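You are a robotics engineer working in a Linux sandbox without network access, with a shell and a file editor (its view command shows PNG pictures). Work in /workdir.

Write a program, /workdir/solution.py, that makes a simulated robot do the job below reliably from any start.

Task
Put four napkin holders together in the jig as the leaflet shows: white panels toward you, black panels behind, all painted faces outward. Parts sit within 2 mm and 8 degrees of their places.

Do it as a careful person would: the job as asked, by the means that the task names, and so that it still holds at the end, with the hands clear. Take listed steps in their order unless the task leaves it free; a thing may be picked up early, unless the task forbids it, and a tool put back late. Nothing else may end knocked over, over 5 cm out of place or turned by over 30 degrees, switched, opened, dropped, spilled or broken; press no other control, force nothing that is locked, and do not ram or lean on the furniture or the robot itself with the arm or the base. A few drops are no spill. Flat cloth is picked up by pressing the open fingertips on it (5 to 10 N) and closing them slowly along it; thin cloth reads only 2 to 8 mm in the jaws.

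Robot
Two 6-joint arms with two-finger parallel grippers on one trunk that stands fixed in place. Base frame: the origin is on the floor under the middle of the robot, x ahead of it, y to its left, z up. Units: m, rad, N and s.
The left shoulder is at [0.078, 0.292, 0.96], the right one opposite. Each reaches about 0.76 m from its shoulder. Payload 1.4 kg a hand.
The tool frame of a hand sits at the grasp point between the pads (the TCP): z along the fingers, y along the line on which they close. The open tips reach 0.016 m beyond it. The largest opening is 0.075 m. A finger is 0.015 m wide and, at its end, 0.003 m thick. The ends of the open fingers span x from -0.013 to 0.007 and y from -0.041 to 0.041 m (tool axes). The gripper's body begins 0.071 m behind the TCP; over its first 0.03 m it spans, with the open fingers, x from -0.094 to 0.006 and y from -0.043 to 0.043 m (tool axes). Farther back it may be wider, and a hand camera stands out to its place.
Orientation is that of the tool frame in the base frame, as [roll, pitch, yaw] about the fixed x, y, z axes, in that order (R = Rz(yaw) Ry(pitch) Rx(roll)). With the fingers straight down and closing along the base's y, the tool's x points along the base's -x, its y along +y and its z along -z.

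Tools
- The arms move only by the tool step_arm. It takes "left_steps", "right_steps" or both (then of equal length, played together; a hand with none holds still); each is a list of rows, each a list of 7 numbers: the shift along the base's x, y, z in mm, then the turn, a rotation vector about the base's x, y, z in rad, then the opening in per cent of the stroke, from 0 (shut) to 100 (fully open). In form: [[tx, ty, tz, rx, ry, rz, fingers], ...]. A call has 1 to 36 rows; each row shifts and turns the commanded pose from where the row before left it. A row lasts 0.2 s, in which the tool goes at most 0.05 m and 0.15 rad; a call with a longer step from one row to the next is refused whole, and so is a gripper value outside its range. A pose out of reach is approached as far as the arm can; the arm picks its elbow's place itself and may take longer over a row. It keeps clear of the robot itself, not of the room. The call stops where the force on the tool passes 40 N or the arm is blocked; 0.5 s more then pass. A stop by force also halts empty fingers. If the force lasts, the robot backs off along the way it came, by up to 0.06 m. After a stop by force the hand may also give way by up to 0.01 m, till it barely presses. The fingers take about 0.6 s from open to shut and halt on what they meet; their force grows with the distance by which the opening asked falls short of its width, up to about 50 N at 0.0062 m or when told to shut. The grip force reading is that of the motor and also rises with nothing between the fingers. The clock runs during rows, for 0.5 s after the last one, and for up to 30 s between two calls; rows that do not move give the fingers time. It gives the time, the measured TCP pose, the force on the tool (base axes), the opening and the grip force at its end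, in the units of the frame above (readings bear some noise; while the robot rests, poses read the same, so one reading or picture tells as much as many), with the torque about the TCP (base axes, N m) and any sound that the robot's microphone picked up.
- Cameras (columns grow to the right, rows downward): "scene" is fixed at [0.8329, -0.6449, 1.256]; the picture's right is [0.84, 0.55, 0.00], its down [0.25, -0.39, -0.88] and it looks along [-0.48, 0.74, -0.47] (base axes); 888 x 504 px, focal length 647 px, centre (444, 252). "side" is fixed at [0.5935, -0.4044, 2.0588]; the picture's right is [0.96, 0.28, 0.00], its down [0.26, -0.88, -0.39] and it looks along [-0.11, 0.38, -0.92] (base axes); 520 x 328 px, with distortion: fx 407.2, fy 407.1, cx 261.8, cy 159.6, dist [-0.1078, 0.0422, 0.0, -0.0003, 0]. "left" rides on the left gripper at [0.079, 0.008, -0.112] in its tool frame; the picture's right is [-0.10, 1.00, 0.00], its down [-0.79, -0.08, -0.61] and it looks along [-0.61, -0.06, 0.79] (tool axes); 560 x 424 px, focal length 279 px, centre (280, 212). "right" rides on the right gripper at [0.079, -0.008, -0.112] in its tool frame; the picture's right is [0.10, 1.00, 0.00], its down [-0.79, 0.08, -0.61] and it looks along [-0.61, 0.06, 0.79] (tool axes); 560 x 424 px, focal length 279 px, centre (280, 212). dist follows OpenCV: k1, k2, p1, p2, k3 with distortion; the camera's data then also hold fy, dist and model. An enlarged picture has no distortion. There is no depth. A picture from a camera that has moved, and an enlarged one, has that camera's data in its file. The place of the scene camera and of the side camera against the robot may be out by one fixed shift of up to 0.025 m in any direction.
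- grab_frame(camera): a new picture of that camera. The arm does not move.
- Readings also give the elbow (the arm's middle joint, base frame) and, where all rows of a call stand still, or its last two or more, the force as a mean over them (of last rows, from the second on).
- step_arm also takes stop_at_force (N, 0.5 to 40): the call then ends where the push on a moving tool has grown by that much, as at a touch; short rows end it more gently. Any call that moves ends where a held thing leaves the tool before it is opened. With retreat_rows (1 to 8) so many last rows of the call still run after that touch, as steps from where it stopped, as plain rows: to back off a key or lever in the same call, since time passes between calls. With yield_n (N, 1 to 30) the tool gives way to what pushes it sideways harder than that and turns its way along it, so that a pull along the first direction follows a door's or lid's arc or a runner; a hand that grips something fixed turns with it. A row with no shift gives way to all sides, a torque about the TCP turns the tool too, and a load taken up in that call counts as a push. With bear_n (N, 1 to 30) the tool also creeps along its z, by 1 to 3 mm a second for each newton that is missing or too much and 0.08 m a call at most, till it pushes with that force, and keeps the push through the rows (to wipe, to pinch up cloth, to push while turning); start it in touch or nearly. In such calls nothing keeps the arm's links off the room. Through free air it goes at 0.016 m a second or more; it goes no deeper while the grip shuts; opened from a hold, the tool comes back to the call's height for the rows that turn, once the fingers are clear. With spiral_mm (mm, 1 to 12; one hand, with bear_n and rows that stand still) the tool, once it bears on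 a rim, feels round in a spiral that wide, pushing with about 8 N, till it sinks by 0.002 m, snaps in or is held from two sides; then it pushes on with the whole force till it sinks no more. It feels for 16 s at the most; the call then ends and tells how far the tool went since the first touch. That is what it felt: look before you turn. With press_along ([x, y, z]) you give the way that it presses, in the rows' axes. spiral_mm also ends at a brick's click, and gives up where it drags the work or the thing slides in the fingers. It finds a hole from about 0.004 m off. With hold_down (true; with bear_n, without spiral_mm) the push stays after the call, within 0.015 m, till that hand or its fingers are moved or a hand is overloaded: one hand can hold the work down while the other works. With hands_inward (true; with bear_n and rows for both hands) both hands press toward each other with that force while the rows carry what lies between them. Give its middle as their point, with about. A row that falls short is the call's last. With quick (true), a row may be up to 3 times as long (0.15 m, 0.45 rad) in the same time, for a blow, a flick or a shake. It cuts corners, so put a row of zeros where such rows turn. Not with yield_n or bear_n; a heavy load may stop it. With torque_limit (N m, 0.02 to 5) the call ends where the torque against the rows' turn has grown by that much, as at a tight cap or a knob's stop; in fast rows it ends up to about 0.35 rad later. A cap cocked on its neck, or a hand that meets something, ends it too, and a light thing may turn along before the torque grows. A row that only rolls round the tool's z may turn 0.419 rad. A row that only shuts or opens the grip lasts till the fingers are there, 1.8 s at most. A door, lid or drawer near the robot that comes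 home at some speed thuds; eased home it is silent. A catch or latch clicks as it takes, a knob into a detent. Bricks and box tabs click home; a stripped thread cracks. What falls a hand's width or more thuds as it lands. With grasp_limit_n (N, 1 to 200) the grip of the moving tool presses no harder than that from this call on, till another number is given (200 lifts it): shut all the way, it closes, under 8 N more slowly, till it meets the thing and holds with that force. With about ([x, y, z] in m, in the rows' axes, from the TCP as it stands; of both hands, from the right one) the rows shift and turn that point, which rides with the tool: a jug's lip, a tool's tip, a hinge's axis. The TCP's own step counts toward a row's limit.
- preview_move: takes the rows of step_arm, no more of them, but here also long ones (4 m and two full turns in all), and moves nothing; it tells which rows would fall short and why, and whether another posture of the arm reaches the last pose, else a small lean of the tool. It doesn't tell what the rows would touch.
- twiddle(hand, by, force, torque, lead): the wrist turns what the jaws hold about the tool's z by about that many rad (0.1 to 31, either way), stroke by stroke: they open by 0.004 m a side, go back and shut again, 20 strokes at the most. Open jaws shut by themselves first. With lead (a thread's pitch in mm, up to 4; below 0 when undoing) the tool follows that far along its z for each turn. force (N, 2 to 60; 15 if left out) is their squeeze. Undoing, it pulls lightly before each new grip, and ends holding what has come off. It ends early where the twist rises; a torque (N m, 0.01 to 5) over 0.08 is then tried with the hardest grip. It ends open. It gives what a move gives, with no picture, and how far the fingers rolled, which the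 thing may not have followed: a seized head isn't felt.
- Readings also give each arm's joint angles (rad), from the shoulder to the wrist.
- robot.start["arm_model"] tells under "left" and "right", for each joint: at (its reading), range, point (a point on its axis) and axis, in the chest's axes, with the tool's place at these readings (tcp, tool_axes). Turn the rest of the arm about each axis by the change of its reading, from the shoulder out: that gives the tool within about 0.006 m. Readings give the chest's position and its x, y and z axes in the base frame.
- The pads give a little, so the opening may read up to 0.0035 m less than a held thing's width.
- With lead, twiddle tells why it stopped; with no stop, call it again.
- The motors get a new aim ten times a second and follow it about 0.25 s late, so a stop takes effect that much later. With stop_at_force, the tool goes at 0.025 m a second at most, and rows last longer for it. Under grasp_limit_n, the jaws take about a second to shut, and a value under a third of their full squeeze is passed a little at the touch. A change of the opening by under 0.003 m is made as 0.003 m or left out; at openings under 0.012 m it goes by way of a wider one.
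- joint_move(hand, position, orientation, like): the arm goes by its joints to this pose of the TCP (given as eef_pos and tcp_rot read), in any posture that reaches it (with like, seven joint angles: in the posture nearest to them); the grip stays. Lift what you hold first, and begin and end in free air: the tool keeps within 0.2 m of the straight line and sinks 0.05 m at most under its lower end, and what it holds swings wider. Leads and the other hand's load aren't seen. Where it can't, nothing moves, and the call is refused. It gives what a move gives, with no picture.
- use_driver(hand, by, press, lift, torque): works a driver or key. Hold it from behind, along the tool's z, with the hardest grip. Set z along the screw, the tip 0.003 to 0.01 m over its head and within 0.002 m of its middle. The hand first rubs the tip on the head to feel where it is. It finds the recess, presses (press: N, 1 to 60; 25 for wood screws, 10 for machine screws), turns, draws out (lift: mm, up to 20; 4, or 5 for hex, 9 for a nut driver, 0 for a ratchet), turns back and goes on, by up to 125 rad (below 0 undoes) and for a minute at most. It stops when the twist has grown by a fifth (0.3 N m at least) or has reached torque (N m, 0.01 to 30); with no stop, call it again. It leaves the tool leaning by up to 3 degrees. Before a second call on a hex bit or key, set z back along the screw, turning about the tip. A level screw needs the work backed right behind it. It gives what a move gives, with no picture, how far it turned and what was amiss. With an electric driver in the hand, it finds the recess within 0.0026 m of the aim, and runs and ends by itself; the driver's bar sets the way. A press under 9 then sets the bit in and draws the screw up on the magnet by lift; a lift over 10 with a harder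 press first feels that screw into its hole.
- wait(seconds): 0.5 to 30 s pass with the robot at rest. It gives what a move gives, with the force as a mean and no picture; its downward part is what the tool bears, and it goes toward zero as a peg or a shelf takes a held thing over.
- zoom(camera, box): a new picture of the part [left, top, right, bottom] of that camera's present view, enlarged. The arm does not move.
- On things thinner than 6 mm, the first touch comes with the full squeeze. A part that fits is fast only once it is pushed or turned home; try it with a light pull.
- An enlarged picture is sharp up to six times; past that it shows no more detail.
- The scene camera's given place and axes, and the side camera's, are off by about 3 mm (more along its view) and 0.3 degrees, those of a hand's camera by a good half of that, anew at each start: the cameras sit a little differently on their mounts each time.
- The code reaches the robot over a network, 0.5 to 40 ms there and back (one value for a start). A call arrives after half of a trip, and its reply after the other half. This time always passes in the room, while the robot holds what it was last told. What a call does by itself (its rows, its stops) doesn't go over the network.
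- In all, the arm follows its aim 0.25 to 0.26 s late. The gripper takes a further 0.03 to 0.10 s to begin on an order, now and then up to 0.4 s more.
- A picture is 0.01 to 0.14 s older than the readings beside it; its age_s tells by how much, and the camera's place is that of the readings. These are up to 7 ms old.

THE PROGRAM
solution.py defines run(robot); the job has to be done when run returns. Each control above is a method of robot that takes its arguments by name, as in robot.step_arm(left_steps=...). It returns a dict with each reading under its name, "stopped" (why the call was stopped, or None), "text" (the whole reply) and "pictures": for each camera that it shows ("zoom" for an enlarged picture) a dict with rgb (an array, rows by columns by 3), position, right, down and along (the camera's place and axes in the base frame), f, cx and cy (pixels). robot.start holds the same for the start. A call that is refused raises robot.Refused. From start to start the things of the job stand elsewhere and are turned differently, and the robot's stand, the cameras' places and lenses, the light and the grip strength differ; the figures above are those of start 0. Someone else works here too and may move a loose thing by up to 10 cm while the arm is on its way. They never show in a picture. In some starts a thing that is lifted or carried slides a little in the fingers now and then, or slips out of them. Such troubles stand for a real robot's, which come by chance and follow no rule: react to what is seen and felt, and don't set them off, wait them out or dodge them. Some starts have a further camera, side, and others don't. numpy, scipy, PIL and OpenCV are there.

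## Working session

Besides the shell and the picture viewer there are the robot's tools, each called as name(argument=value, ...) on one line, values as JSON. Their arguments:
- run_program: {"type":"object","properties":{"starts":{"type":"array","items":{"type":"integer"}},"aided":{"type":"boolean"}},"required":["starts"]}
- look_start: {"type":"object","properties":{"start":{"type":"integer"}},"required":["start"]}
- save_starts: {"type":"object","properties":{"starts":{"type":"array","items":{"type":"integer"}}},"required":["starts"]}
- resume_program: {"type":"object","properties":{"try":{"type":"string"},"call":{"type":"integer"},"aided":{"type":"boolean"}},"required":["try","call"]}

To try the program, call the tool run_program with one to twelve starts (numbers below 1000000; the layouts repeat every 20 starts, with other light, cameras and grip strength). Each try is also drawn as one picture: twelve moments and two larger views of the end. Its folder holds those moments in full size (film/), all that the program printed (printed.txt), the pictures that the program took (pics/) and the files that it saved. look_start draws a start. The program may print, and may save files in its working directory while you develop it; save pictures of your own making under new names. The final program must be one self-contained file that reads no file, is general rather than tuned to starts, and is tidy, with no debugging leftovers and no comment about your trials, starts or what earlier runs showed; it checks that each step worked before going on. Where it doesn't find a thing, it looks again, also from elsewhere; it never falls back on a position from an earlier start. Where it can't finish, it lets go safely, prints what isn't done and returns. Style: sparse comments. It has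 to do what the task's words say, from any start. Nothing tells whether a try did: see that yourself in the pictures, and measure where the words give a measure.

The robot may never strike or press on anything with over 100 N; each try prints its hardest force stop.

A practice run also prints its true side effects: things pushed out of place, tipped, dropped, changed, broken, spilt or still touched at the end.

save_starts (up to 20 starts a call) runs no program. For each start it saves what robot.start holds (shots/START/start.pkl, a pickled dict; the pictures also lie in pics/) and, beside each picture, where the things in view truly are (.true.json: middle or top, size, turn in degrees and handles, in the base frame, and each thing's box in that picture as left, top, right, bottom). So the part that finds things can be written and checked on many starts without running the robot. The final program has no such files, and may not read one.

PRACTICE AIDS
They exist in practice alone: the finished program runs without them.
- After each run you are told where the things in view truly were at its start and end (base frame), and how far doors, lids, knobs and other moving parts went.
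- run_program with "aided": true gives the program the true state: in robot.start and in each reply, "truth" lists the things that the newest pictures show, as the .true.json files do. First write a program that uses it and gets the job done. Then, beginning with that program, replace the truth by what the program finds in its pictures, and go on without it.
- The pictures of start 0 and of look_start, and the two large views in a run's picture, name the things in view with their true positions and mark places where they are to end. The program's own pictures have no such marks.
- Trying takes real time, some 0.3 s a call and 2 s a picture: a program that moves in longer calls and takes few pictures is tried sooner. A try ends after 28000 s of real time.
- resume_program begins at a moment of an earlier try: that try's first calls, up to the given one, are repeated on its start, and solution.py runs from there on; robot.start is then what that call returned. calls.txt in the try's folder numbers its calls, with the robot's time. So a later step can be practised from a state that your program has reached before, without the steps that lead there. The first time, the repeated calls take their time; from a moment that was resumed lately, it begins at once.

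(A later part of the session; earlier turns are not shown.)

```bash
cd /workdir && cat parts/a_head.py parts/b_shapes.py parts/d_arm.py
```

```text
"""Assemble four napkin holders in their jig.

Everything is planned in the station frame: origin on the table under the jig's middle,
x along the panels, y away from the robot, z up.
"""
import contextlib
import functools
import itertools
import math

import cv2
import numpy as np
from scipy.ndimage import gaussian_filter1d, maximum_filter, maximum_filter1d, minimum_filter, uniform_filter
from scipy.sparse.csgraph import dijkstra
from scipy.spatial import ConvexHull
from scipy.spatial.transform import Rotation

MM = 0.001
DEG = math.pi / 180
inv = np.linalg.inv
norm = np.linalg.norm
random = np.random.default_rng(0)


class Setback(Exception):
    """A step did not work out."""


# ---------------------------------------------------------------- poses

def pose(position=(0, 0, 0), turn=(0, 0, 0)):
    T = np.eye(4)
    T[:3, :3] = Rotation.from_rotvec(turn).as_matrix()
    T[:3, 3] = position
    return T


def shift(x=0.0, y=0.0, z=0.0):
    T = np.zeros(np.broadcast(x, y, z).shape + (4, 4)) + np.eye(4)
    T[..., 0, 3], T[..., 1, 3], T[..., 2, 3] = x, y, z
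    return T


def rot(axis, angle):
    i, j = {"x": (1, 2), "y": (2, 0), "z": (0, 1)}[axis]
    T = np.zeros(np.shape(angle) + (4, 4)) + np.eye(4)
    T[..., i, i] = T[..., j, j] = np.cos(angle)
    T[..., j, i], T[..., i, j] = np.sin(angle), -np.sin(angle)
    return T


def carry(T, points):
    if T.ndim == 2:
        return np.asarray(points) @ T[:3, :3].T + T[:3, 3]
    return np.asarray(points) @ T[:, :3, :3].transpose(0, 2, 1) + T[:, None, :3, 3]


def nudged(T, step):
    """T shifted by step[:3] and turned about its own origin by step[3:], in the outer axes."""
    out = pose(T[:3, 3] + step[:3], step[3:])
    out[:3, :3] = out[:3, :3] @ T[:3, :3]
    return out


def gap(A, B):
    """The step that nudges A into B."""
    return np.r_[B[:3, 3] - A[:3, 3], Rotation.from_matrix(B[:3, :3] @ A[:3, :3].T).as_rotvec()]


def amiss(A, B):
    """One length for how far two poses differ."""
    step = gap(A, B)
    return norm(step[:3]) + 0.04 * norm(step[3:])


def spread(shift_mm, turn_deg, frame=np.eye(4)):
    """Covariance of a nudge, from standard deviations along the frame's axes."""
    sigma = np.r_[np.ones(3) * shift_mm * MM, np.ones(3) * turn_deg * DEG]
    axes = np.kron(np.eye(2), frame[:3, :3])
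    return axes @ np.diag(sigma ** 2) @ axes.T


def grid(*ticks):
    """All combinations of the ticks, one array for each."""
    return np.array(np.meshgrid(*ticks, indexing="ij"), float).reshape(len(ticks), -1)

# ---------------------------------------------------------------- shapes

# Colours as they look on a face that is turned up; upright faces are shaded.
GREEN, GREY, CHAR = (92, 142, 102), (112, 112, 117), (30, 27, 24)
WOOD, HOLLOW, RIM = (226, 186, 108), (192, 152, 86), (46, 36, 28)
WHITE, SLOT, PAPER, METAL = (235, 230, 215), (45, 40, 32), (255, 255, 250), (62, 62, 62)
PAINT = {"base": WHITE, "white": (238, 238, 230), "black": (72, 72, 72)}
SHADE = np.float32([0.735, 0.7, 0.63])


class Solid:
    """A convex solid: corners, face planes with their colours, and edges (corner, corner, face, face)."""

    def __init__(self, corners, normals, colours, edges=()):
        self.corners, self.normals, self.offsets = corners, normals, (normals @ corners.T).max(1)
        self.colours, self.edges = np.float32(colours), np.array(edges, int)
        self.low, self.high = corners.min(0), corners.max(0)
        self.marking = (self.high - self.low).min() < 0.1 * MM


class Body:
    def __init__(self, solids, T=None, rides=False):
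        self.solids, self.T, self.rides = solids, np.eye(4) if T is None else T, rides
        self.corners = np.vstack([solid.corners for solid in solids])


def prism(ring, low, high, top, side, bottom=None, frame=np.eye(4), top_ring=None):
    """A solid over an anticlockwise outline, in millimetres."""
    n = len(ring)
    lower, upper = np.c_[ring, np.full(n, low)], np.c_[top_ring or ring, np.full(n, high)]
    run = np.roll(lower, -1, axis=0) - lower
    outward = np.cross(run, upper - lower)
    outward = outward / norm(outward, axis=1)[:, None]
    normals = np.vstack([outward, [0, 0, -1], [0, 0, 1]]) @ frame[:3, :3].T
    edges = []
    for i in np.flatnonzero(norm(run, axis=1) > 2.8):
        j = (i + 1) % n
        edges.append((n + i, n + j, i, n + 1))
        if high - low > 0.5 and not top_ring:
            edges.append((i, j, i, n))
        if high - low > 0.5 and outward[i] @ outward[i - 1] < 0.5:
            edges.append((i, n + i, i, (i - 1) % n))
    return Solid(carry(frame, np.vstack([lower, upper]) * MM), normals, [side] * n + [bottom or side, top], edges)


def oblong(x0, x1, y0, y1, radii=(0, 0, 0, 0)):
    ring = []
    for k, (x, y) in enumerate([(x1, y1), (x0, y1), (x0, y0), (x1, y0)]):
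        r, diagonal = radii[k], (k + 0.5) * math.pi / 2
        cx, cy = x - r * np.sign(math.cos(diagonal)), y - r * np.sign(math.sin(diagonal))
        turns = (k + np.linspace(0, 1, 6 if r else 1)) * math.pi / 2
        ring += [(cx + r * math.cos(a), cy + r * math.sin(a)) for a in turns]
    return ring


def mirrors(ring):
    """An outline and its mirror images in both axes."""
    return [[(sx * x, sy * y) for x, y in ring][::sx * sy] for sx in (1, -1) for sy in (1, -1)]


def hull(*boxes):
    """The convex hull of boxes, each given by its x, y and z values in millimetres."""
    corners = np.vstack([grid(*box).T for box in boxes]) * MM
    shell = ConvexHull(corners)
    normals = np.unique(shell.equations[:, :3].round(6), axis=0)
    return Solid(corners[shell.vertices], normals, [METAL] * len(normals))


def moved(solid, T):
    return Solid(carry(T, solid.corners), solid.normals @ T[:3, :3].T, solid.colours, solid.edges)


def skin(solid, spacing):
    """Points along the edges and face diagonals of a solid."""
    faces = ConvexHull(solid.corners).simplices
    pairs = {tuple(sorted(pair)) for face in faces for pair in itertools.combinations(face, 2)}
    lines = [np.linspace(*solid.corners[[a, b]], 2 + int(norm(solid.corners[a] - solid.corners[b]) / spacing))[1:-1]
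             for a, b in sorted(pairs)]
    return np.vstack([solid.corners] + lines)


def station_solids():
    solids = [prism(oblong(-135, 135, -95, 95, [7] * 4), 0, 12.2, HOLLOW, CHAR)]
    rims = [oblong(-13.5, 13.5, -95, 95), oblong(-47, 47, -20.5, 20.5), *mirrors(oblong(-47, 47, 71.5, 95))[:2],
            *mirrors(oblong(81, 135, 71.5, 95, (7, 0, 0, 0))), *mirrors(oblong(81, 135, -20.5, 20.5))[::2],
            *mirrors(oblong(114.5, 135, -71.5, 71.5))[::2]]
    solids += [prism(ring, 12.2, 16, WOOD, CHAR) for ring in rims]
    solids += [prism(ring, 0, 18.9, GREY, CHAR) for ring in mirrors(oblong(167.5, 292.5, -90, 90, [5] * 4))[::2]]
    solids += [prism(ring, 18.9, 18.92, SLOT, SLOT) for y in (24, 72)
               for ring in mirrors(oblong(179, 281, y - 1.6, y + 1.6))]
    solids += [prism(ring, 0, 3, GREY, CHAR) for ring in mirrors(oblong(330, 420, -85, 85, [3] * 4))[::2]]
    solids += [prism(ring, 3, 14.9, GREY, CHAR) for x in (332, 412) for ring in mirrors(oblong(x, x + 6, -83, 83))[::2]]
    return solids


def base_solids():
    """Origin in the middle of the painted top."""
    slots = [prism(ring, z, z + 0.02, SLOT, SLOT, frame=frame) for z, frame in ((0, np.eye(4)), (5.1, rot("x", math.pi)))
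             for ring in mirrors(oblong(18.85, 37.15, 18.5, 21.5))]
    return [prism(oblong(-50, 50, -25.1, 25.1), -5.1, 0, WHITE, CHAR, WOOD)] + slots


def panel_solids(colour):
    """Origin in the middle of the lower edge, painted face towards -y."""
    upright = rot("x", 90 * DEG)
    tabs = [prism(oblong(x - 9, x + 9, -5.1, 0), -1.45, 1.45, WOOD, WOOD, WOOD, upright) for x in (-28, 28)]
    return [prism(oblong(-50, 50, 0, 68.9, (8, 8, 0, 0)), -1.45, 1.45, PAINT[colour], RIM, WOOD, upright)] + tabs


def leaflet_solids(half_width=210):
    """Origin in the middle of the front foot."""
    sideways = rot("z", 90 * DEG) @ rot("x", 90 * DEG)
    wedge = prism([(0, 0), (193, 0), (134, 265)], -half_width, half_width, GREEN, PAPER, GREEN, sideways)
    wedge.edges = wedge.edges[np.any(wedge.edges[:, 2:] == 2, axis=1)]
    return [wedge]


def fingertip_solids(opening):
    half = opening / MM / 2 + 0.2
    roots, ends = oblong(-23, 6, half + 0.2, half + 6.3), oblong(-5.3, 5.6, half, half + 3.1)
    return [prism(root, -4, 16, METAL, METAL, top_ring=end) for root, end in zip(mirrors(roots)[:2], mirrors(ends))]


@functools.cache
def finger_solids(opening):
    solids = []
    for side in (1, -1):
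        tip, neck, waist, heel, plate = ((xs, side * (opening / MM / 2 + np.array([0, thick])), zs) for xs, thick, zs in [
            ((-6.5, 5.6), 3.2, 16), ((-27, 6.5), 8, -6), ((-47, 7), 24, -24), ((-60, 7), 34, -36),
            ((-93, 7), 34, (-42, -60))])
        solids += [hull(tip, neck), hull(neck, waist), hull(waist, heel, plate)]
    return solids


SHAPES = {"base": base_solids(), "white": panel_solids("white"), "black": panel_solids("black")}
SKINS = {kind: np.vstack([skin(solid, 25 * MM) for solid in solids if not solid.marking]) for kind, solids in SHAPES.items()}
# The middles of the painted and the raw face, z outward.
FACES = {"base": [np.eye(4), shift(z=-0.0055) @ rot("x", math.pi)],
         "white": [shift(0, side * 0.00145, 0.0345) @ rot("x", -side * 90 * DEG) for side in (-1, 1)]}
FACES["black"] = FACES["white"]
PALM = [hull(((-95, 7), (-44, 44), (-60, -101))), hull(((-80, -8), (-36, 36), (-101, -166))),
        hull(((76, 106), (-22, 22), (-112, -144))), hull(((-8, 80), (-16, 16), (-118, -140)))]
LINKS = [hull(((-35, 35), (-48, 48), (-40, 298))),
         hull(((-35, 35), (-40, 40), (-35, 35)), (-85, (-30, 30), (-10, 40)), ((-32, 32), (-36, 36), (220, 284))),
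         hull(((-32, 32), (-40, 40), (-106, -42)), ((-90, 34), (-34, 34), (-32, 32)))]
TRUNK = [hull(((-100, 153), (-390, 390), (-125, -41))), hull(((-35, 35), (-35, 35), (-41, 900))),
         hull(((-90, 90), (-90, 90), (-900, -125))), *(hull(((-5, 125), (y - 65, y + 65), (-41, 45))) for y in (-300, 300))]


def clearance(points, margins, bodies, enough=20 * MM):
    """For each row of points, the least room to the table and the bodies beyond the points' margins."""
    flat, need = points.reshape(-1, 3), np.broadcast_to(margins, points.shape[:2]).ravel()
    room = np.minimum(flat[:, 2] - need, enough)
    x, y, z = np.ascontiguousarray(flat.T)
    reach = np.max(margins) + enough
    for body in bodies:
        corners = carry(body.T, body.corners)
        low, high = corners.min(0) - reach, corners.max(0) + reach
        near = np.flatnonzero((z < high[2]) & (x > low[0]) & (x < high[0]) & (y > low[1]) & (y < high[1]) & (z > low[2]))
        local = carry(inv(body.T), flat[near])
        for solid in body.solids:
            if len(near) and not solid.marking:
                beyond = np.maximum(np.maximum(solid.low - local, local - solid.high), 0)
                outside = np.sqrt(np.einsum("nk,nk->n", beyond, beyond))
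                close = np.flatnonzero(outside < reach)
                distance = (local[close] @ solid.normals.T - solid.offsets).max(1)
                distance = np.where(outside[close] > 0, np.maximum(distance, outside[close]), distance)
                room[near[close]] = np.minimum(room[near[close]], distance - need[near[close]])
    return room.reshape(points.shape[:2]).min(1)

# ---------------------------------------------------------------- the arms

SHOULDER, UPPER, FORE, LINK, FLANGE = 0.02, 0.264, 0.25224, 0.074, shift(0.044, 0, 0.1662)
# The elbow stays bent: stretched out, the arm reads its joints' friction as large forces.
LOWEST = np.array([-2.0, -1.45, 0.43, -1.22, -1.45, -1.99])
HIGHEST = np.array([2.0, 1.98, 2.72, 1.72, 1.45, 1.99])
LEVERS = np.array([0.5, 0.5, 0.4, 0.25, 0.2, 0.12])
STROKE = 0.075
TRANSIT = 12 * MM
PALM_SKIN = np.vstack([skin(solid, 30 * MM) for solid in PALM])
LINK_SKINS = [skin(solid, 60 * MM) for solid in LINKS]
FINGER_SKIN = np.vstack([skin(solid, step * MM) for solid, step in zip(finger_solids(0), (9, 16, 30))])


def forward(q):
    """Frames of upper arm, forearm, wrist and tool, from the arm's root."""
    swing, lift, elbow, pitch, yaw, roll = np.moveaxis(q, -1, 0)
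    upper = rot("z", swing) @ shift(SHOULDER) @ rot("y", lift)
    fore = upper @ shift(z=UPPER) @ rot("y", elbow)
    wrist = fore @ shift(z=FORE) @ rot("y", pitch) @ shift(z=LINK)
    return upper, fore, wrist, wrist @ rot("x", yaw) @ rot("z", roll) @ FLANGE


def inverse(T):
    """Joint angles for tool poses; out of reach the elbow comes out negative."""
    x, y, z = np.moveaxis((T @ inv(FLANGE))[..., :3, 3], -1, 0)
    swing = np.arctan2(y, x)
    M = rot("z", -swing) @ T
    tip = np.arctan2(M[..., 0, 2], M[..., 2, 2]) % (2 * math.pi)
    out, up = np.hypot(x, y) - SHOULDER - LINK * np.sin(tip), z - LINK * np.cos(tip)
    cosine = (out ** 2 + up ** 2 - UPPER ** 2 - FORE ** 2) / (2 * UPPER * FORE)
    elbow = np.arccos(np.clip(cosine, -1, 1)) + np.minimum(1 - cosine, 0)
    lift = np.arctan2(out, up) - np.arctan2(FORE * np.sin(elbow), UPPER + FORE * np.cos(elbow))
    yaw, roll = -np.arcsin(np.clip(M[..., 1, 2], -1, 1)), np.arctan2(M[..., 1, 0], M[..., 1, 1])
    return np.stack([swing, lift, elbow, tip - lift - elbow, yaw, roll], -1)


def leeway(q):
    """How far joint angles are from their nearest limit."""
    return np.minimum(q - LOWEST, HIGHEST - q).min(-1)


def hand_skin(opening):
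    """Points on a hand, and the room that each needs: least at the fingertips."""
    finger = FINGER_SKIN + [0, opening / 2, 0]
    points = np.vstack([finger, finger * [1, -1, 1], PALM_SKIN])
    return points, np.clip(0.09 * (15 * MM - points[:, 2]), 0, 8 * MM)


def damped(step):
    """A correction with its small parts cut down, since each move scatters by about as much."""
    return step * (1 - 0.45 * np.exp(-(step / np.repeat([2.5 * MM, 0.6 * DEG], 3)) ** 2))


class Rig:
    """Kalman filter for where the station stands and how each arm differs from its readings.

    Each arm has joint offsets, sag under its own weight, play that changes as it moves, and a tool offset.
    """
    PLAY = np.array([0.2, 0.15, 0.2, 0.25, 0.3, 0.3]) * DEG
    BACKLASH = np.array([0.15, 0.03, 0.03, 0.05, 0.3, 0.15]) * DEG

    def __init__(self, station, rough):
        arm = np.r_[[2.2 * DEG] * 6, [0.8 * DEG] * 3, self.PLAY, [1 * MM] * 3, [0.2 * DEG] * 3]
        self.station, self.state = station, np.zeros(48)
        place, turn = (25 * MM, 3 * DEG) if rough else (13 * MM, 0.5 * DEG)
        self.cov = np.diag(np.r_[place, place, 2 * MM, 0.05 * DEG, 0.05 * DEG, turn, arm, arm] ** 2)

    def floor(self, state=None):
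        """The robot's base frame, seen from the station."""
        return inv(nudged(self.station, (self.state if state is None else state)[:6]))

    @staticmethod
    def slant(q, own):
        lift, fore, tip = (np.sin(q[..., 1:k].sum(-1)) for k in (2, 3, 4))
        loads = np.stack([0.6 * lift + 0.4 * fore, fore, tip], -1)
        return own[:6] + own[9:15] + (loads * own[6:9]) @ np.eye(6)[1:4]

    def frames(self, arm, q, state=None):
        own = (self.state if state is None else state)[arm.block]
        root = self.floor(state) @ arm.root
        *links, tool = (root @ T for T in forward(q + self.slant(q, own)))
        return *links, tool @ pose(own[15:18], own[18:])

    def joints(self, arm, tool):
        own = self.state[arm.block]
        q = inverse(inv(self.floor() @ arm.root) @ tool @ inv(pose(own[15:18], own[18:])))
        reading = q - self.slant(q - self.slant(q, own), own)
        reading[..., 2] = np.where(q[..., 2] > 0.1, reading[..., 2], np.minimum(q[..., 2], reading[..., 2]))
        return reading

    def moved(self, arm, change):
        play = np.arange(9, 15) + arm.block.start
        keep = np.ones(len(self.state))
        keep[play] = np.exp(-abs(change) / 0.4 - norm(change) / 2)
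        self.state *= keep
        self.cov *= np.outer(keep, keep)
        self.cov[play, play] += (1 - keep[play] ** 2) * self.PLAY ** 2 + np.minimum(abs(change), self.BACKLASH) ** 2

    def sensitivity(self, arm):
        """How the hand camera's pose depends on the state."""
        def camera(state):
            return self.frames(arm, arm.q, state)[-1] @ arm.mount

        H, plain = np.zeros((6, len(self.state))), camera(0 * self.state)
        for k in np.r_[:6, arm.block]:
            H[:, k] = gap(plain, camera(1e-5 * np.eye(len(self.state))[k])) / 1e-5
        return H

    def loosened(self, arm, angle):
        play, cov = np.arange(9, 15) + arm.block.start, self.cov.copy()
        cov[play, play] += angle ** 2
        return cov

    def absorb(self, arm, cov, H, camera, information):
        gain = cov @ H.T @ inv(np.eye(6) + information @ H @ cov @ H.T) @ information
        before = self.state
        for _ in range(4):
            self.state = before + gain @ (gap(arm.tool @ arm.mount, camera) + H @ (self.state - before))
        cov = cov - gain @ H @ cov
        self.cov = (cov + cov.T) / 2


class Arm:
    def __init__(self, cell, side):
        self.cell, self.robot, self.side = cell, cell.robot, side
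        sign = 1 if side == "left" else -1
        self.block = slice(6, 27) if side == "left" else slice(27, 48)
        self.root = cell.chest @ shift(0.06, 0.3 * sign)
        self.rest = np.array([0.35 * sign, -0.2, 1.5, 1.6, 0, 0])
        self.read(self.robot.start)
        self.lens = View(self.robot.start["pictures"][side])
        self.mount = inv(self.reading) @ self.lens.stated
        self.asked, self.calibrated = STROKE, False
        self.load = self.grasp = self.width = None
        self.barred = []

    def read(self, reply):
        turn = Rotation.from_euler("xyz", reply[self.side + "_tcp_rot"]).as_rotvec()
        self.reading = pose(reply[self.side + "_eef_pos"], turn)
        self.q = inverse(inv(self.root) @ self.reading)
        self.opening = reply[self.side + "_opening"]

    @property
    def tool(self):
        return self.cell.rig.frames(self, self.q)[-1]

    @property
    def cargo(self):
        return None if self.load is None else carry(inv(self.grasp), self.load.skin)

    def joints(self, tool):
        return self.cell.rig.joints(self, tool)

    def bodies(self, q=None):
        *links, tool = self.cell.rig.frames(self, self.q if q is None else q)
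        return [Body(finger_solids(round(self.opening, 3)) + PALM, tool)] + [Body([s], T) for s, T in zip(LINKS, links)]

    def room(self, q, bodies, opening=None, cargo=None):
        """Clearance of the arm at each of these joint angles. Cargo is points that ride with the tool."""
        *links, tool = self.cell.rig.frames(self, q)
        points, margins = hand_skin(self.opening if opening is None else opening)
        if cargo is not None:
            points, margins = np.vstack([points, cargo]), np.r_[margins, np.zeros(len(cargo))]
        limbs = np.hstack([carry(T, points) for T, points in zip(links[1:], LINK_SKINS[1:])])
        room = clearance(np.hstack([carry(tool, points), limbs]), np.r_[margins, [8 * MM] * limbs.shape[1]], bodies)
        for solid, T in zip(LINKS[:2], links):
            local = carry(inv(T) @ tool, points[points[:, 2] > -0.146][::2])
            room = np.minimum(room, 2 * TRANSIT + 4 * (local @ solid.normals.T - solid.offsets).max(2).min(1))
        for posture in self.barred:
            room = np.minimum(room, abs(q - posture) @ LEVERS - 0.04)
        return room

    # -- moving

    def step(self, rows, **options):
        rows = [[*map(float, row[:3] / MM), *map(float, row[3:]), 100 * (self.asked / STROKE)] for row in np.array(rows)]
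        for k in range(0, len(rows), 36):
            reply = self.robot.step_arm(**{self.side + "_steps": rows[k:k + 36]}, **options)
            self.cell.note(reply)
            if reply["stopped"]:
                return reply["stopped"]
        return None

    def grip(self, opening):
        before, self.asked = self.asked, min(opening, STROKE)
        if self.asked != before:
            self.step(np.zeros((3, 6)))

    def follow(self, tools, pace, **options):
        """Shift and turn the commanded pose as from each of these tool poses to the next."""
        readings, rows = self.root @ forward(self.joints(np.array(tools)))[-1], []
        for change in map(gap, readings, readings[1:]):
            count = 1 + int(max(norm(change[:3]) / pace, norm(change[3:]) / min(12 * pace, 0.08)))
            rows += [change / count] * count
        return self.step(rows, **options)

    def move(self, goal, pace=15 * MM, **options):
        return self.follow([self.tool, goal], pace, **options)

    def balk(self, q):
        """The arm does not get on towards these joint angles: back off, and shun that way for now."""
        ahead = (q - self.q) / (abs(q - self.q) @ LEVERS)
        self.barred.append(self.q + 0.04 * ahead)
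        self.sweep(self.q - 0.02 * ahead)
        raise Setback(f"the {self.side} arm is held back")

    def steer(self, goal, look, near, tries=4, **options):
        """Move and look in turns till the tool is near its goal."""
        for _ in range(tries):
            start = self.tool
            aim = nudged(start, damped(gap(start, goal())))
            stopped = self.move(aim, **options)
            if not stopped and amiss(self.tool, aim) > max(12 * MM, 0.6 * amiss(start, aim)):
                self.balk(self.joints(aim))
            if look:
                look()
            if stopped or amiss(self.tool, goal()) < near:
                break

    def sweep(self, q):
        """Go straight in joint space, easing in and out."""
        change = q - self.q
        count = 2 + int(max(abs(change) @ LEVERS / 0.04, abs(change).sum() / 0.1))
        shares = np.linspace(0, 1, count + 1)
        shares -= 0.4 * np.sin(2 * math.pi * shares) / (2 * math.pi)
        readings = self.root @ forward(self.q + shares[:, None] * change)[-1]
        return self.step(list(map(gap, readings, readings[1:])))

    def route(self, goal):
        """Joint angles to pass on a free way to the goal, or None."""
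        cargo, bodies = self.cargo, self.cell.obstacles(self)
        ends = self.room(np.array([self.q, goal]), bodies, cargo=cargo)

        def free(a, b):
            line = np.linspace(a, b, 2 + int(abs(b - a) @ LEVERS / 0.015))
            need = np.full(len(line), TRANSIT)
            for q, room in zip((self.q, goal), ends):
                need = np.minimum(need, room - 1 * MM + 0.1 * abs(line - q) @ LEVERS)
            return np.all(self.room(line, bodies, cargo=cargo) >= need)

        if free(self.q, goal):
            return [goal]
        for scatter in (0.12, 0.3, 0.6):
            mix = np.clip(random.uniform(-0.3, 1.3, (200, 1)), 0, 1)
            vias = self.q + mix * (goal - self.q) + scatter * (random.normal(size=(200, 6)) - [0, 1, 0, 0, 0, 0])
            vias = vias[leeway(vias) > 0]
            nodes = np.vstack([self.q, goal, vias[self.room(vias, bodies, cargo=cargo) > 1.5 * TRANSIT][:50]])
            lengths = norm((nodes[:, None] - nodes) * LEVERS, axis=2) + 0.05
            lengths[0, 1] = lengths[1, 0] = np.inf
            sound = set()
            for _ in range(120):
                before = dijkstra(lengths, indices=1, return_predecessors=True)[1]
                if before[0] < 0:
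                    break
                way = [0]
                while way[-1] != 1:
                    way.append(before[way[-1]])
                for a, b in zip(way, way[1:]):
                    if (a, b) not in sound and not free(nodes[a], nodes[b]):
                        lengths[a, b] = lengths[b, a] = np.inf
                        break
                    sound.add((a, b))
                else:
                    return nodes[way[1:]]
        return None

    def travel(self, goal, way=None):
        way = self.route(goal) if way is None else way
        if way is None:
            raise Setback(f"no free way for the {self.side} arm")
        for q in way:
            stopped = self.sweep(q)
            if stopped:
                raise Setback(f"the {self.side} arm was stopped on its way: {stopped}")
            if amiss(self.tool, self.cell.rig.frames(self, q)[-1]) > 0.045:
                self.balk(q)
        if abs(goal - self.q) @ LEVERS > 8 * MM:
            self.sweep(goal)

    def park(self):
        if abs(self.rest - self.q) @ LEVERS > 0.04:
            way = self.route(self.rest)
            if way is None:
                self.other.travel(self.other.rest)
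            self.travel(self.rest, way)

    # -- looking

    def place_view(self, view):
        tool = self.tool
        view.T = tool @ self.mount
        view.covers = [Body(finger_solids(round(self.opening, 3)) + PALM[:1], tool, rides=True),
                       self.cell.trunk(), *self.other.bodies()]
        return view

    def shoot(self, box=None):
        return self.place_view(self.cell.shoot(self.side, box))

    def frame(self, points, least=100):
        self.lens.T = self.tool @ self.mount
        return self.lens.box(points, least)

    def calibrate(self):
        """Find the fingertips in the hand's own picture, and from them how the camera is mounted."""
        view = self.shoot([170, 120, 390, 280])
        view.covers = []
        tips = Body(fingertip_solids(self.opening), self.tool)
        result = fit_body([view], tips, self.cell.scene(), spread(2.2, 0.05))
        if result.share > 0.7 and result.count > 40:
            self.mount, self.calibrated = inv(tips.T) @ view.T, True
            self.cell.rig.cov = self.cell.rig.loosened(self, 0.5 * DEG)

    def locate(self, box=None):
        """Take a picture and correct the arm's place by the station's edges in it."""
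        cell, rig, view = self.cell, self.cell.rig, self.shoot(box)
        H = rig.sensitivity(self)
        for doubt in (0.03 * DEG, 0.7 * DEG, 1.5 * DEG):
            cov = rig.loosened(self, doubt)
            self.place_view(view).covers += [Body(arm.load.solids, arm.load.T, arm is self) for arm in cell.arms if arm.load]
            result = fit_camera(view, [cell.station], cell.scene(), H @ cov @ H.T + spread(0.3, 0.06))
            unsure = np.trace((H @ cov @ H.T)[:3, :3]) > (12 * MM) ** 2
            view.placed = result.share > 0.55 and result.count > (170 if unsure else 40)
            if view.placed:
                rig.absorb(self, cov, H, view.T, result.information)
                cell.sync()
            if view.placed or result.total < 80:
                break
        return self.place_view(view)

    def viewpoints(self, target, span=(0.18, 0.3), facing=(0, 0, 1), bodies=()):
        """Joint angles from which the camera has a clear sight of the target points, best first."""
        count, middle, facing = 6000, np.mean(target, axis=0), facing / norm(facing)
        away = facing + random.normal(size=(count, 3)) * random.uniform(0.1, 0.8, (count, 1))
        away /= norm(away, axis=1)[:, None]
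        distance = span[0] + (span[1] - span[0]) * random.exponential(0.6, count)
        eye = middle + away * distance[:, None]
        camera = shift(*eye.T) @ rot("z", np.arctan2(away[:, 1], away[:, 0])) @ rot("y", np.arccos(away[:, 2]) - math.pi)
        camera = camera @ rot("z", random.uniform(-math.pi, math.pi, count)) @ rot("x", -0.38)
        q = self.joints(camera @ inv(self.mount))
        cost = (2 * (1 - away @ facing) + 6 * np.maximum(distance - span[1], 0) + distance
                + 0.4 * abs(q - self.q) @ LEVERS + 0.1 * abs(q[:, 4]))
        order = [k for k in np.argsort(cost) if leeway(q[k]) > 0.05]
        obstacles = self.cell.obstacles(self) + list(bodies)
        for batch in np.array_split(order, len(order) // 100 + 1) if order else []:
            for k, room in zip(batch, self.room(q[batch], obstacles, cargo=self.cargo)):
                sight = np.linspace(eye[k], target, 40)[:-2].reshape(1, -1, 3)
                if room > 1.6 * TRANSIT and away[k] @ facing > 0.3 and clearance(sight, 0, obstacles, 1 * MM)[0] > 0:
                    yield q[k]

    def face(self, target, **wishes):
        """Go where the target points are in sight, and look."""
        draws = itertools.chain.from_iterable(self.viewpoints(target, **wishes) for _ in range(6))
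        for q in itertools.islice(draws, 5):
            way = self.route(q)
            if way is not None:
                self.travel(q, way)
                return self.locate()
        raise Setback(f"the {self.side} hand has no view of it")
```

```bash
cd /workdir && cat parts/e_cell.py; cat dev/t_push.py; cat dev/build.sh
```

```text
# ---------------------------------------------------------------- finding things

TABLE_HEIGHT, TABLE_EDGE = 0.74, -0.195
FIELD = np.stack(np.meshgrid(np.arange(-0.57, 0.57, 0.003), np.arange(-0.23, 0.3, 0.003), 0.012), -1)[:, :, 0]
RACKS = [(kind, shift(x, y, 0.0115)) for kind, x in (("white", -0.23), ("black", 0.23))
         for y in (-0.072, -0.024, 0.024, 0.072)]


class Part(Body):
    def __init__(self, kind, T, racked=False):
        super().__init__(SHAPES[kind], T)
        self.kind, self.skin = kind, SKINS[kind]
        self.racked, self.seat = racked, None
        self.half = np.array([50, 25, 2.75] if kind == "base" else [50, 34.5, 1.45]) * MM

    @property
    def top(self):
        """The frame of the face that looks up."""
        return max((self.T @ face for face in FACES[self.kind]), key=lambda T: T[2, 2])

    @property
    def underside(self):
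        """Points all over the lower face, in the frame of the top."""
        return grid(np.linspace(-1, 1, 25), np.linspace(-1, 1, 13), -1).T * (self.half * [1, 1, 2] - [1.5 * MM, 1.5 * MM, 0])

    def level(self):
        """The nearest pose in which the faces are level."""
        top = self.top
        return shift(*top[:3, 3]) @ rot("z", math.atan2(top[1, 0], top[0, 0])) @ inv(top) @ self.T


def matches(layers, points, reach, count):
    """Level poses, best first, at which score maps are high on some areas of a pattern and low on others.

    A layer is a map and a function that gives these two areas from the pattern's |x| and |y|.
    """
    pitch = points[0, 1, 0] - points[0, 0, 0]
    x, y = np.meshgrid(*[np.arange(-int(reach / pitch), int(reach / pitch) + 1) * pitch] * 2)
    angles = np.arange(0, math.pi, 5 * DEG)
    merits = np.zeros((len(angles), *points.shape[:2]))
    for merit, c, s in zip(merits, np.cos(angles), np.sin(angles)):
        for score, areas in layers:
            high, low = areas(abs(c * x + s * y), abs(c * y - s * x))
            kernel = 0.65 * high / high.sum() - 0.35 * low / low.sum()
            merit += cv2.filter2D(np.float32(score), -1, kernel, borderType=cv2.BORDER_CONSTANT)
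    for _ in range(count):
        k, row, column = np.unravel_index(merits.argmax(), merits.shape)
        yield shift(*points[row, column]) @ rot("z", angles[k]), merits[k, row, column]
        merits[:, norm(points - points[row, column], axis=2) < 0.04] = -1


def framed(half_length, half_width, band):
    def areas(x, y):
        beyond = np.maximum(x - half_length, y - half_width)
        return beyond < 0, (beyond >= 0) & (beyond < band)
    return areas


def bare_table(x, y):
    covered = (y < 0.092) & ((x < 0.135) | (abs(x - 0.23) < 0.063) | (abs(x - 0.375) < 0.045))
    return (x < 0.47) & (y < 0.15) & ~covered, covered


def tone(rgb):
    """Colour features in which shade counts for less than hue."""
    r, g, b = np.moveaxis(np.log(np.asarray(rgb) + 10.0), -1, 0)
    return np.stack([r - g, b - g, 0.5 * g], -1)


def likeness(seen, expected, colour):
    """From -1 where a pixel looks as expected to 1 where it has this colour."""
    seen, expected, colour = tone(seen), tone(expected), tone(colour)
    contrast = ((colour - expected) ** 2).sum(-1)
    score = (((seen - expected) ** 2).sum(-1) - ((seen - colour) ** 2).sum(-1)) / (contrast + 1e-6)
    return np.clip(1.5 * score, -1, 1) * (contrast > 0.04)


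def balanced(view):
    """The picture, scaled so that the table has its usual green."""
    pixels = view.rgb[::4, ::4].reshape(-1, 3)
    green = pixels[(pixels[:, 1] > 1.2 * pixels[:, 0]) & (pixels[:, 1] > 1.12 * pixels[:, 2]) & (pixels[:, 1] > 40)]
    return GREEN / np.percentile(green, 60, axis=0) if len(green) > 100 else np.ones(3)


def streaks(image):
    """For each of twelve bearings, how plainly a straight edge runs through each pixel."""
    x, y = np.meshgrid(*[np.arange(-12, 13)] * 2)
    shade, strength = np.log(image + 15), []
    for bearing in np.arange(12) * 15 * DEG:
        c, s = math.cos(bearing), math.sin(bearing)
        kernel = (c * y - s * x) * np.exp(-((c * y - s * x) / 1.6) ** 2 - ((c * x + s * y) / 9) ** 2)
        strength.append(norm(cv2.filter2D(shade, -1, kernel / kernel[kernel > 0].sum()), axis=2))
    strength = np.array(strength)
    return np.clip(strength / 0.2 - 0.8, 0, 1) * (strength > 0.8 * strength.max(0))


class Traces:
    """The edges in a picture that the known things do not account for."""
    MOOT = 0.25

    def __init__(self, view, scene):
        pixels = np.stack(np.meshgrid(*(np.arange(n, dtype=float) for n in view.size)), -1)
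        self.view = view
        self.depth, colour, owner = view.cast(pixels, scene + view.covers)
        beyond = view.T[1, 3] + self.depth * view.rays(pixels)[..., 1] < TABLE_EDGE - 0.02
        foreign = maximum_filter((owner == 1) | (owner >= len(scene)) | beyond, 9)
        moot = maximum_filter(streaks(colour) > 0.3, (1, 7, 7)) | foreign
        fresh = np.float32(streaks(view.rgb) * ~moot)
        self.maps = {width: np.maximum(uniform_filter(maximum_filter(fresh, (1, width, width)), (1, width // 2, width // 2)),
                                       self.MOOT * moot) for width in (19, 11, 5)}

    def match(self, corners, width):
        """How well the picture bears out each of these outlines; zero where it tells nothing."""
        share = (np.arange(6)[:, None] + 0.5) / 6
        pixels, depth = self.view.project(corners)
        points = np.float32(np.concatenate([pixels, depth[..., None]], -1))
        sides = np.roll(points, -1, axis=1) - points
        bearing = np.rint(np.arctan2(sides[..., 1], sides[..., 0]) / (15 * DEG)).astype(int)[..., None] % 12
        (a, b), (c, d) = np.moveaxis(sides[:, :2, :2], 0, -1)
        broad = np.minimum(abs(a * d - b * c) / (a * a + b * b + c * c + d * d + 1) / 0.15, 1)
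        points = points[:, :, None] + share * sides[:, :, None]
        column, row = np.moveaxis(np.clip(points[..., :2], 0, self.view.size - 1).astype(int), -1, 0)
        shown = self.view.holds(points[..., :2]) & (points[..., 2] < self.depth[row, column] + 4 * MM)
        return broad * np.mean(shown * (self.maps[width][bearing, row, column] - self.MOOT), axis=(1, 2))


def outlines(traces, half, spots):
    """Poses, best first, of a rectangle with these half sides that lies or leans near the spots and fits the traces."""
    corners = np.array([(1, 1, 0), (-1, 1, 0), (-1, -1, 0), (1, -1, 0)]) * half

    def merit(poses, width):
        points = carry(poses, corners)
        return sum(trace.match(points, width) for trace in traces) + 30 * np.minimum(points[..., 2].min(1) + 2 * MM, 0)

    poses = []
    for batch in np.array_split(spots, len(spots) // 20000):
        heading, spin = random.uniform(-math.pi, math.pi, (2, len(batch)))
        tries = rot("z", heading) @ rot("x", random.uniform(0, 1.25, len(batch)) ** 2)
        tries = tries @ rot("z", np.where(random.uniform(size=len(batch)) < 0.5, 0, spin))
        tries[:, :3, 3] = batch - carry(tries, corners)[..., 2].min(1, keepdims=True) * [0, 0, 1]
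        poses.append(tries[np.argsort(-merit(tries, 19))[:60]])
    poses = np.vstack(poses)
    for width, count in ((19, 400), (11, 150), (5, 60)):
        for _ in range(6):
            steps = random.normal(size=(len(poses), 24, 6)) * random.uniform(size=(len(poses), 24, 1)) * width
            steps[:, 0] = 0
            tries = np.repeat(poses, 24, axis=0)
            tries[:, :3, 3] += steps[..., :3].reshape(-1, 3) * 0.4 * MM
            tries[:, :3, :3] = Rotation.from_rotvec(steps[..., 3:].reshape(-1, 3) * 0.6 * DEG).as_matrix() @ tries[:, :3, :3]
            merits = merit(tries, width).reshape(-1, 24)
            poses = tries[np.arange(len(poses)) * 24 + merits.argmax(1)]
        poses = poses[np.argsort(-merits.max(1))[:count]]
    poses = poses[merit(poses, 5) > 0.35]
    while len(poses):
        yield poses[0]
        same = (norm((poses - poses[0])[:, :3, 3], axis=1) < 0.01) & (abs(poses[:, :3, 2] @ poses[0, :3, 2]) > 0.97)
        poses = poses[~same]


def looks_right(part, views, scene):
    """Whether the pictures show paint and raw board on those faces of a part that should have them."""
    votes = [np.zeros(0, bool)]
    for view, (face, raw) in itertools.product(views, zip(FACES[part.kind], (False, True))):
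        points = carry(part.T @ face, grid(np.linspace(-0.85, 0.85, 12), np.linspace(-0.8, 0.8, 8), 0).T * part.half)
        points = points[view.shows(points, scene + [part])]
        sight = (view.T - part.T @ face)[:3, 3]
        if len(points) > 20 and (part.T @ face)[:3, 2] @ sight > 0.25 * norm(sight):
            r, _, b = (view.sample(view.project(points)[0][None])[0] * balanced(view)).T
            votes.append(np.full(len(points), (np.mean(r + 8 > 1.55 * (b + 8)) > 0.7) == raw))
    votes = np.concatenate(votes)
    return len(votes) > 0 and votes.mean() > 0.7


class Cell:
    """The robot, and all that is known of what stands before it."""

    def __init__(self, robot):
        self.robot, self.rig = robot, None
        self.chest = shift(*robot.start["chest position"])
        self.unseen = np.where(abs(FIELD[..., 0]) < 0.48, 1, 0.2)
        self.hints = np.zeros_like(self.unseen)
        self.station = Body(station_solids())
        self.leaflet = Body(leaflet_solids(330), shift(y=0.11))
        self.arms = left, right = Arm(self, "left"), Arm(self, "right")
        left.other, right.other = right, left
        self.parts = [Part(kind, T, racked=True) for kind, T in RACKS]

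    def note(self, reply):
        for arm in self.arms:
            before = arm.q
            arm.read(reply)
            if self.rig:
                self.rig.moved(arm, arm.q - before)
        self.sync()
        for arm in self.arms:
            if arm.load and arm.opening < max(1 * MM, arm.width - 8 * MM):
                part, arm.load = arm.load, None
                self.lose(part)

    def forget(self, part):
        """Count a part as missing, most likely near where it last was."""
        self.parts.remove(part)
        self.unseen = 0.1 + np.exp(-(norm(FIELD[..., :2] - part.T[:2, 3], axis=2) / 0.1) ** 2) * 5

    def lose(self, part):
        self.forget(part)
        raise Setback(f"a {part.kind} part is no longer where it was")

    def wait(self, seconds):
        self.note(self.robot.wait(seconds=seconds))

    def sync(self):
        for arm in self.arms:
            if arm.load:
                arm.load.T = arm.tool @ inv(arm.grasp)

    def shoot(self, camera, box=None):
        if box is None:
            return View(self.robot.grab_frame(camera=camera)["pictures"][camera])
        return View(self.robot.zoom(camera=camera, box=[float(x) for x in box])["pictures"]["zoom"])

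    def scene(self, *without):
        held = [arm.load for arm in self.arms]
        return [self.station, self.leaflet] + [part for part in self.parts if part not in held + list(without)]

    def trunk(self):
        return Body(TRUNK, self.rig.floor() @ self.chest)

    def obstacles(self, arm, *without):
        load = [arm.other.load] if arm.other.load and arm.other.load not in without else []
        return self.scene(*without) + [self.trunk()] + arm.other.bodies() + load

    def spot_station(self, view, doubt):
        """The station's pose in the robot's base frame, if this picture shows it."""
        points = np.stack(np.meshgrid(np.arange(0.1, 1.0, 0.005), np.arange(-0.8, 0.8, 0.005), TABLE_HEIGHT + 0.014), -1)
        points, view.T = points[:, :, 0], view.stated
        pixels, depth = view.project(points)
        r, g, b = np.moveaxis(view.sample(pixels) * balanced(view), -1, 0)
        wood = (r > 1.05 * g) & (g > 0.7 * r) & (b < 0.65 * r) & (r > 90)
        shown = view.holds(pixels) & (depth > 0)
        layers = [(np.where(wood, 1, -1) * shown, framed(0.135, 0.095, 0.03)),
                  (np.where((g > 1.15 * r) & (g > 1.1 * b), 1.5, -1.5) * shown, bare_table)]
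        for T, _ in matches(layers, points, 0.5, 4):
            T = T @ shift(z=-0.014) @ rot("z", 0 if T[:2, 1] @ T[:2, 3] > 0 else math.pi)
            view.T = inv(T) @ view.stated
            whole = Body(self.station.solids + [moved(solid, part.T) for part in self.parts for solid in part.solids])
            for prior in (doubt, spread(3, 1)):
                result = fit_body([view], whole, [], prior)
            found = T @ whole.T
            if result.share > 0.45 and result.count > 120:
                return shift(*found[:2, 3], TABLE_HEIGHT) @ rot("z", math.atan2(found[1, 0], found[0, 0]))
        return None

    def find_station(self):
        station = self.spot_station(View(self.robot.start["pictures"]["scene"]), spread(12, (0.4, 0.4, 2)))
        rough = station is None
        for swing in (0, -0.5, 0.5):
            for arm in self.arms:
                if station is None:
                    arm.sweep(arm.rest * [0, 1, 1, 1, 1, 1] + [swing, 0.2, -0.2, -0.3, 0, 0])
                    station = self.spot_station(self.shoot(arm.side), spread(10, 3))
        if station is None:
            raise Setback("the jig is not to be seen")
        self.rig = Rig(station, rough)

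    def scene_view(self):
        view = self.shoot("scene")
        view.T = self.rig.floor() @ view.stated
        view.covers = [body for arm in self.arms for body in arm.bodies()] + [self.trunk()]
        view.placed = fit_camera(view, [self.station], self.scene(), spread(14, 0.4)).share > 0.45
        return view

    def find_leaflet(self, views):
        x, y, yaw = grid(np.arange(-0.16, 0.17, 0.01), np.arange(0.09, 0.33, 0.008), np.arange(-24, 25, 3) * DEG)
        tries = shift(x, y) @ rot("z", yaw)
        along, up = grid(np.linspace(-0.2, 0.2, 9), [0.03, 0.1, 0.2, 0.35, 0.6])
        face = np.c_[along, up * 0.134, up * 0.265]
        beside = np.vstack([face[abs(along) > 0.19] * [1.1, 1, 1], face[up < 0.05] * [1, 0, 0] - [0, 0.01, 0]])
        merit = 0
        for view in views:
            pixels = np.stack(np.meshgrid(*(np.arange(0, n, 4.0) for n in view.size)), -1)
            score = likeness(view.sample(pixels) * balanced(view), GREEN, WHITE) * (view.cast(pixels, view.covers)[2] < 0)
            for points, sign in ((face, 1), (beside, -1)):
                pixels, depth = view.project(carry(tries, points))
                column, row = np.moveaxis(np.clip(pixels, 0, view.size - 4).astype(int) // 4, -1, 0)
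                merit += sign * (score[row, column] * view.holds(pixels) * (depth > 0)).mean(1)
        scene, most = [body for body in self.scene() if body is not self.leaflet], 30
        for T in (tries[np.argmax(merit)], self.leaflet.T):
            leaflet = Body(leaflet_solids(), T)
            result = fit_body(views, leaflet, scene, spread((12, 6, 0.5), (0.2, 0.2, 2)))
            if result.share > 0.4 and result.count > most:
                self.leaflet, most = leaflet, result.count

    def loose(self, kind=None):
        return [part for part in self.scene()[2:] if not part.seat and kind in (None, part.kind)]

    def refit(self, part, views, priors, others=()):
        """Correct a part's pose from pictures: True if it is there, False if it is gone, None if it is hidden.

        Wider priors are tried only where the first fit is poor, and other poses to start from where all fail.
        """
        before, held, best = part.T, [arm.load for arm in self.arms if arm.load], None
        scene = self.scene() + held
        # An empty pocket has the outline of a lying base.
        least, count = 0.6 if part.kind == "base" and part not in held else 0.45, 20
        for prior in priors:
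            part.T = before
            result = fit_body(views, part, scene, prior)
            if result.share > least and result.count > count:
                best, least, count = part.T, result.share + 0.1, result.count
                if result.share > 0.65:
                    break
        for part.T in others if best is None else ():
            other = fit_body(views, part, scene, priors[-1])
            if other.share > 0.6 and other.count > count:
                best, count = part.T, other.count
                if other.share > 0.85:
                    break
        part.T = before if best is None else best
        return True if best is not None else False if result.total > 30 and result.share < 0.33 else None

    def ground(self, part, view):
        """One picture tells distance poorly: slide a lying part along the line of sight till it rests on something."""
        if part.top[2, 2] > math.cos(1.5 * DEG):
            part.T = part.level()
        sight = (part.top - view.T)[:3, 3]
        if part.top[2, 2] < 0.8 or sight[2] > -0.2 * norm(sight):
            return
        slides = np.arange(5, -5, -0.25)[:, None] * MM * sight / sight[2]
        touching = clearance(carry(part.top, part.underside) + slides[:, None], 0, self.scene(part)) < 0.1 * MM
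        if touching.any() and not touching[0]:
            before, part.T = part.T, shift(*slides[touching.argmax()]) @ part.T
            if not self.refit(part, [view], [spread((2, 2, 0.1), (0.1, 0.1, 2))]):
                part.T = before

    def missing(self):
        return [kind for kind in SHAPES if sum(part.kind == kind for part in self.parts) < 4]

    def try_lying(self, view, kind, face, T):
        """The part of this kind that lies with this face up about where the picture shows T, if there is one."""
        ray = np.r_[(T - view.T)[:3, 3] / (T - view.T)[2, 3], 0, 0, 0]
        best, most = None, 55
        for turn in [0] if kind == "base" else [0, math.pi]:
            for height in np.arange(0.003, 0.04, 0.001):
                part = Part(kind, nudged(T, ray * (height - T[2, 3])) @ rot("z", turn) @ inv(face))
                if clearance(carry(part.T, part.skin)[None], 0, self.scene()[:1] + self.loose("base"))[0] > -0.5 * MM:
                    break
            fit_body([view], part, self.scene(), spread((4, 4, 1), (8, 8, 4), T) + np.outer(ray, ray) * (6 * MM) ** 2)
            result = fit_body([view], part, self.scene(), spread(2, 4))
            known = clearance((part.T @ face)[None, None, :3, 3], 0, self.parts)[0] < 2 * MM
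            if result.share > (0.7 if kind == "base" else 0.6) and result.count > most and not known:
                best, most = part, result.count
        return best

    def signs(self, view):
        """Where a picture shows the table, and how much it looks there like each face of each missing kind."""
        pixels, depth = view.project(FIELD)
        met, expected, owner = view.cast(pixels, self.scene() + view.covers)
        visible = view.holds(pixels) & (depth > 0) & (met > depth - 0.03) & (owner < len(self.scene())) & (owner != 1)
        seen = view.sample(pixels) * balanced(view)
        return visible, [(kind, face, likeness(seen, expected, colour) * visible)
                         for kind in self.missing() for face, colour in zip(FACES[kind], (PAINT[kind], WOOD))]

    def tally(self, view):
        """Note how much of the table this picture covers, and where it hints at a missing part."""
        visible, signs = self.signs(view)
        covered = minimum_filter(visible & (FIELD[..., 1] > TABLE_EDGE), 5)
        self.unseen *= np.where(covered, 0.25, 1)
        self.hints *= ~covered
        for *_, score in signs:
            self.hints = np.maximum(self.hints, covered * minimum_filter(score, 5))

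    def discover(self, view):
        """Update the loose parts from this picture."""
        for part in self.loose():
            if not part.racked and self.refit(part, [view], [spread(2, 2), spread(5, 5)]) is False:
                self.parts.remove(part)
        for kind, face, score in self.signs(view)[1]:
            for T, merit in matches([(score, framed(0.05, 0.025 if kind == "base" else 0.035, 0.012))], FIELD, 0.081, 5):
                if merit < 0.33 or kind not in self.missing():
                    break
                self.parts += filter(None, [self.try_lying(view, kind, face, T)])
        for part in self.loose():
            if not part.racked and view.shows(part.top[None, :3, 3], self.scene())[0]:
                self.ground(part, view)
        self.tally(view)

    def rummage(self, views, around, haunts):
        """Seek the missing parts by their outlines, however they lie or lean, and in the haunts that they may slide into."""
        scene = self.scene()
        traces = [Traces(view, scene) for view in views]
        spots = around * [1, 1, 0] + random.uniform((-1, -1, 0), 1, (200000, 3)) ** [1, 1, 3] * [0.13, 0.13, 0.09]
        for kind in self.missing():
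            part, best, most = Part(kind, np.eye(4)), None, 50
            middle = FACES[kind][0] @ shift(z=-part.half[2])
            flips, turns = grid((0, math.pi), [0] if kind == "base" else (0, math.pi))
            ways = rot("x", flips) @ rot("z", turns) @ inv(middle)
            tries = [T @ way for T in itertools.islice(outlines(traces, part.half, spots), 5) for way in ways]

            def plausible():
                known = clearance((part.T @ middle)[None, None, :3, 3], 0, self.parts)[0] < 2 * MM
                return not known and looks_right(part, views, scene)

            for part.T in tries + [T for owner, T in haunts if owner == kind]:
                if plausible():
                    for prior in (spread(3, 4), spread(1, 1.5)):
                        result = fit_body(views, part, scene, prior)
                    free = clearance(carry(part.T, part.skin)[None], 0, scene[1:])[0]
                    log("   CAND", six(part.T), "%.2f %d %.1f" % (result.share, result.count, free / MM))
                    if free > -5 * MM and result.share > 0.62 and result.count * result.share > most and plausible():
                        best, most = part.T, result.count * result.share
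            if best is not None:
                self.parts.append(Part(kind, best))

    def nearest_arms(self, point):
        return sorted(self.arms, key=lambda arm: norm((self.rig.floor() @ arm.root)[:2, 3] - point[:2]) + bool(arm.load))

    def search(self, haunts):
        """Look over the table for the missing parts, first where they are most likely."""
        views, overview = [], self.scene_view()
        if overview.placed:
            self.tally(overview)
        for count in range(14):
            worth = self.unseen * (1 + 200 * self.hints) * (FIELD[..., 1] < 0.2) * (FIELD[..., 1] > TABLE_EDGE)
            worth = cv2.GaussianBlur(worth, (0, 0), 20, borderType=cv2.BORDER_CONSTANT)
            spot = FIELD[np.unravel_index(worth.argmax(), worth.shape)]
            self.unseen *= np.where(norm(FIELD - spot, axis=2) < 0.08, 0.5, 1)
            # From above, a panel that stands shows only its edge.
            slanted = count % 2 and "base" not in self.missing()
            facing = np.array([0, -slanted, 1.0]) + random.normal(size=3) * [0.3, 0.2, 0]
            for arm in self.nearest_arms(spot):
                with contextlib.suppress(Setback):
                    arm.other.park()
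                    view = arm.face([spot * [1, 1, 0] + [0, 0, 0.04]], span=(0.23, 0.3), facing=facing)
                    self.discover(view)
                    views += [view] if view.placed else []
                    break
            if self.missing() and len(views) > 1:
                self.rummage(views[-3:], spot, haunts)
            if not self.missing():
                return
        raise Setback(f"a {self.missing()[0]} part is not to be found")

    def survey(self):
        """Find the jig and the leaflet, and teach each hand's camera where it is."""
        self.find_station()
        views = [view for view in [self.scene_view()] if view.placed]
        if views:
            self.find_leaflet(views)
        for arm in self.nearest_arms(np.zeros(3))[::-1]:
            for attempt in range(4):
                arm.other.park()
                view = arm.face([[0, 0, 0.04]], span=(0.3, 0.36))
                if view.placed and not arm.calibrated:
                    self.discover(view)
                    arm.calibrate()
                    view = arm.locate()
                if view.placed and (arm.calibrated or attempt > 1):
                    break
            else:
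                raise Setback(f"the {arm.side} hand's camera does not make out the jig")
            views.append(view)
            self.find_leaflet(views)
            self.discover(view)
import sys; ARG=sys.argv[1:]; sys.argv=sys.argv[:1]
exec(open('dev/lib.py').read())
def log(*a): pass
CASES=[('039_start128',124),('039_start128',176),('039_start128',261),('039_start128',276),('039_start132',143),('039_start132',209),('039_start132',230),('039_start135',143),('039_start135',169),('039_start131',92),('039_start131',110),('039_start129',62),('039_start134',133),('031_start119',219),('031_start111',102),('035_start122',181),('035_start121',193),('034_start103',165),('034_start107',355)]
for run,k in CASES[slice(*map(int,ARG))] if ARG else CASES:
    job=checkpoint(f'runs/{run}/k{k:04d}.pkl'); cell=job.cell; renew(cell); job.plan.failures=0
    for a in cell.arms: a.barred=[]
    line=[l for l in open(f'runs/{run}/log.txt') if f' c{k} CHOOSE' in l][0]; at=np.array(line.split('[')[1].split(']')[0].split(),float)[:3]*MM
    part=min(cell.loose('base'),key=lambda p:norm(p.T[:3,3]-at)); t=time.time()
    f=job.plan.fetch(part,job.steps[0]); w=job.plan.coaxing(part)
    d=lambda T:min(norm((cell.rig.floor() @ a.root - T)[:2, 3]) for a in cell.arms)
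    print(run[4:],k,six(part.T)[:3].round(),'d%.3f'%d(part.T),'grip' if f else '-',w and (w[0].side[0],'push' if w[3] else 'draw','tip',(carry(w[1],[0,0,.016])/MM).round(),'slant %.0f'%np.degrees(np.arccos(-w[1][2,2])),'end',six(w[2])[:3].round(),'up %.2f'%w[2][2,2],'d%.3f'%d(w[2]),'value %.0f'%job.plan.prospect(part,w[2])),'%.1fs'%(time.time()-t),flush=True)
#!/bin/bash
# dev/build.sh [main [checkpoint.pkl]] -> dev build with logging; no argument: final build
cd /workdir
if [ -z "$1" ]; then cat parts/*.py | grep -v '^ *log(' > solution.py; else
cat parts/*.py dev/debug.py dev/$1.py > solution.py
python3 -c "
import sys,zlib,base64
print('STATE=%r'%(base64.b64encode(zlib.compress(open(sys.argv[1],'rb').read())).decode() if len(sys.argv)>1 else ''))" $2 >> solution.py; fi
python3 -c "import ast;ast.parse(open('solution.py').read())"
```

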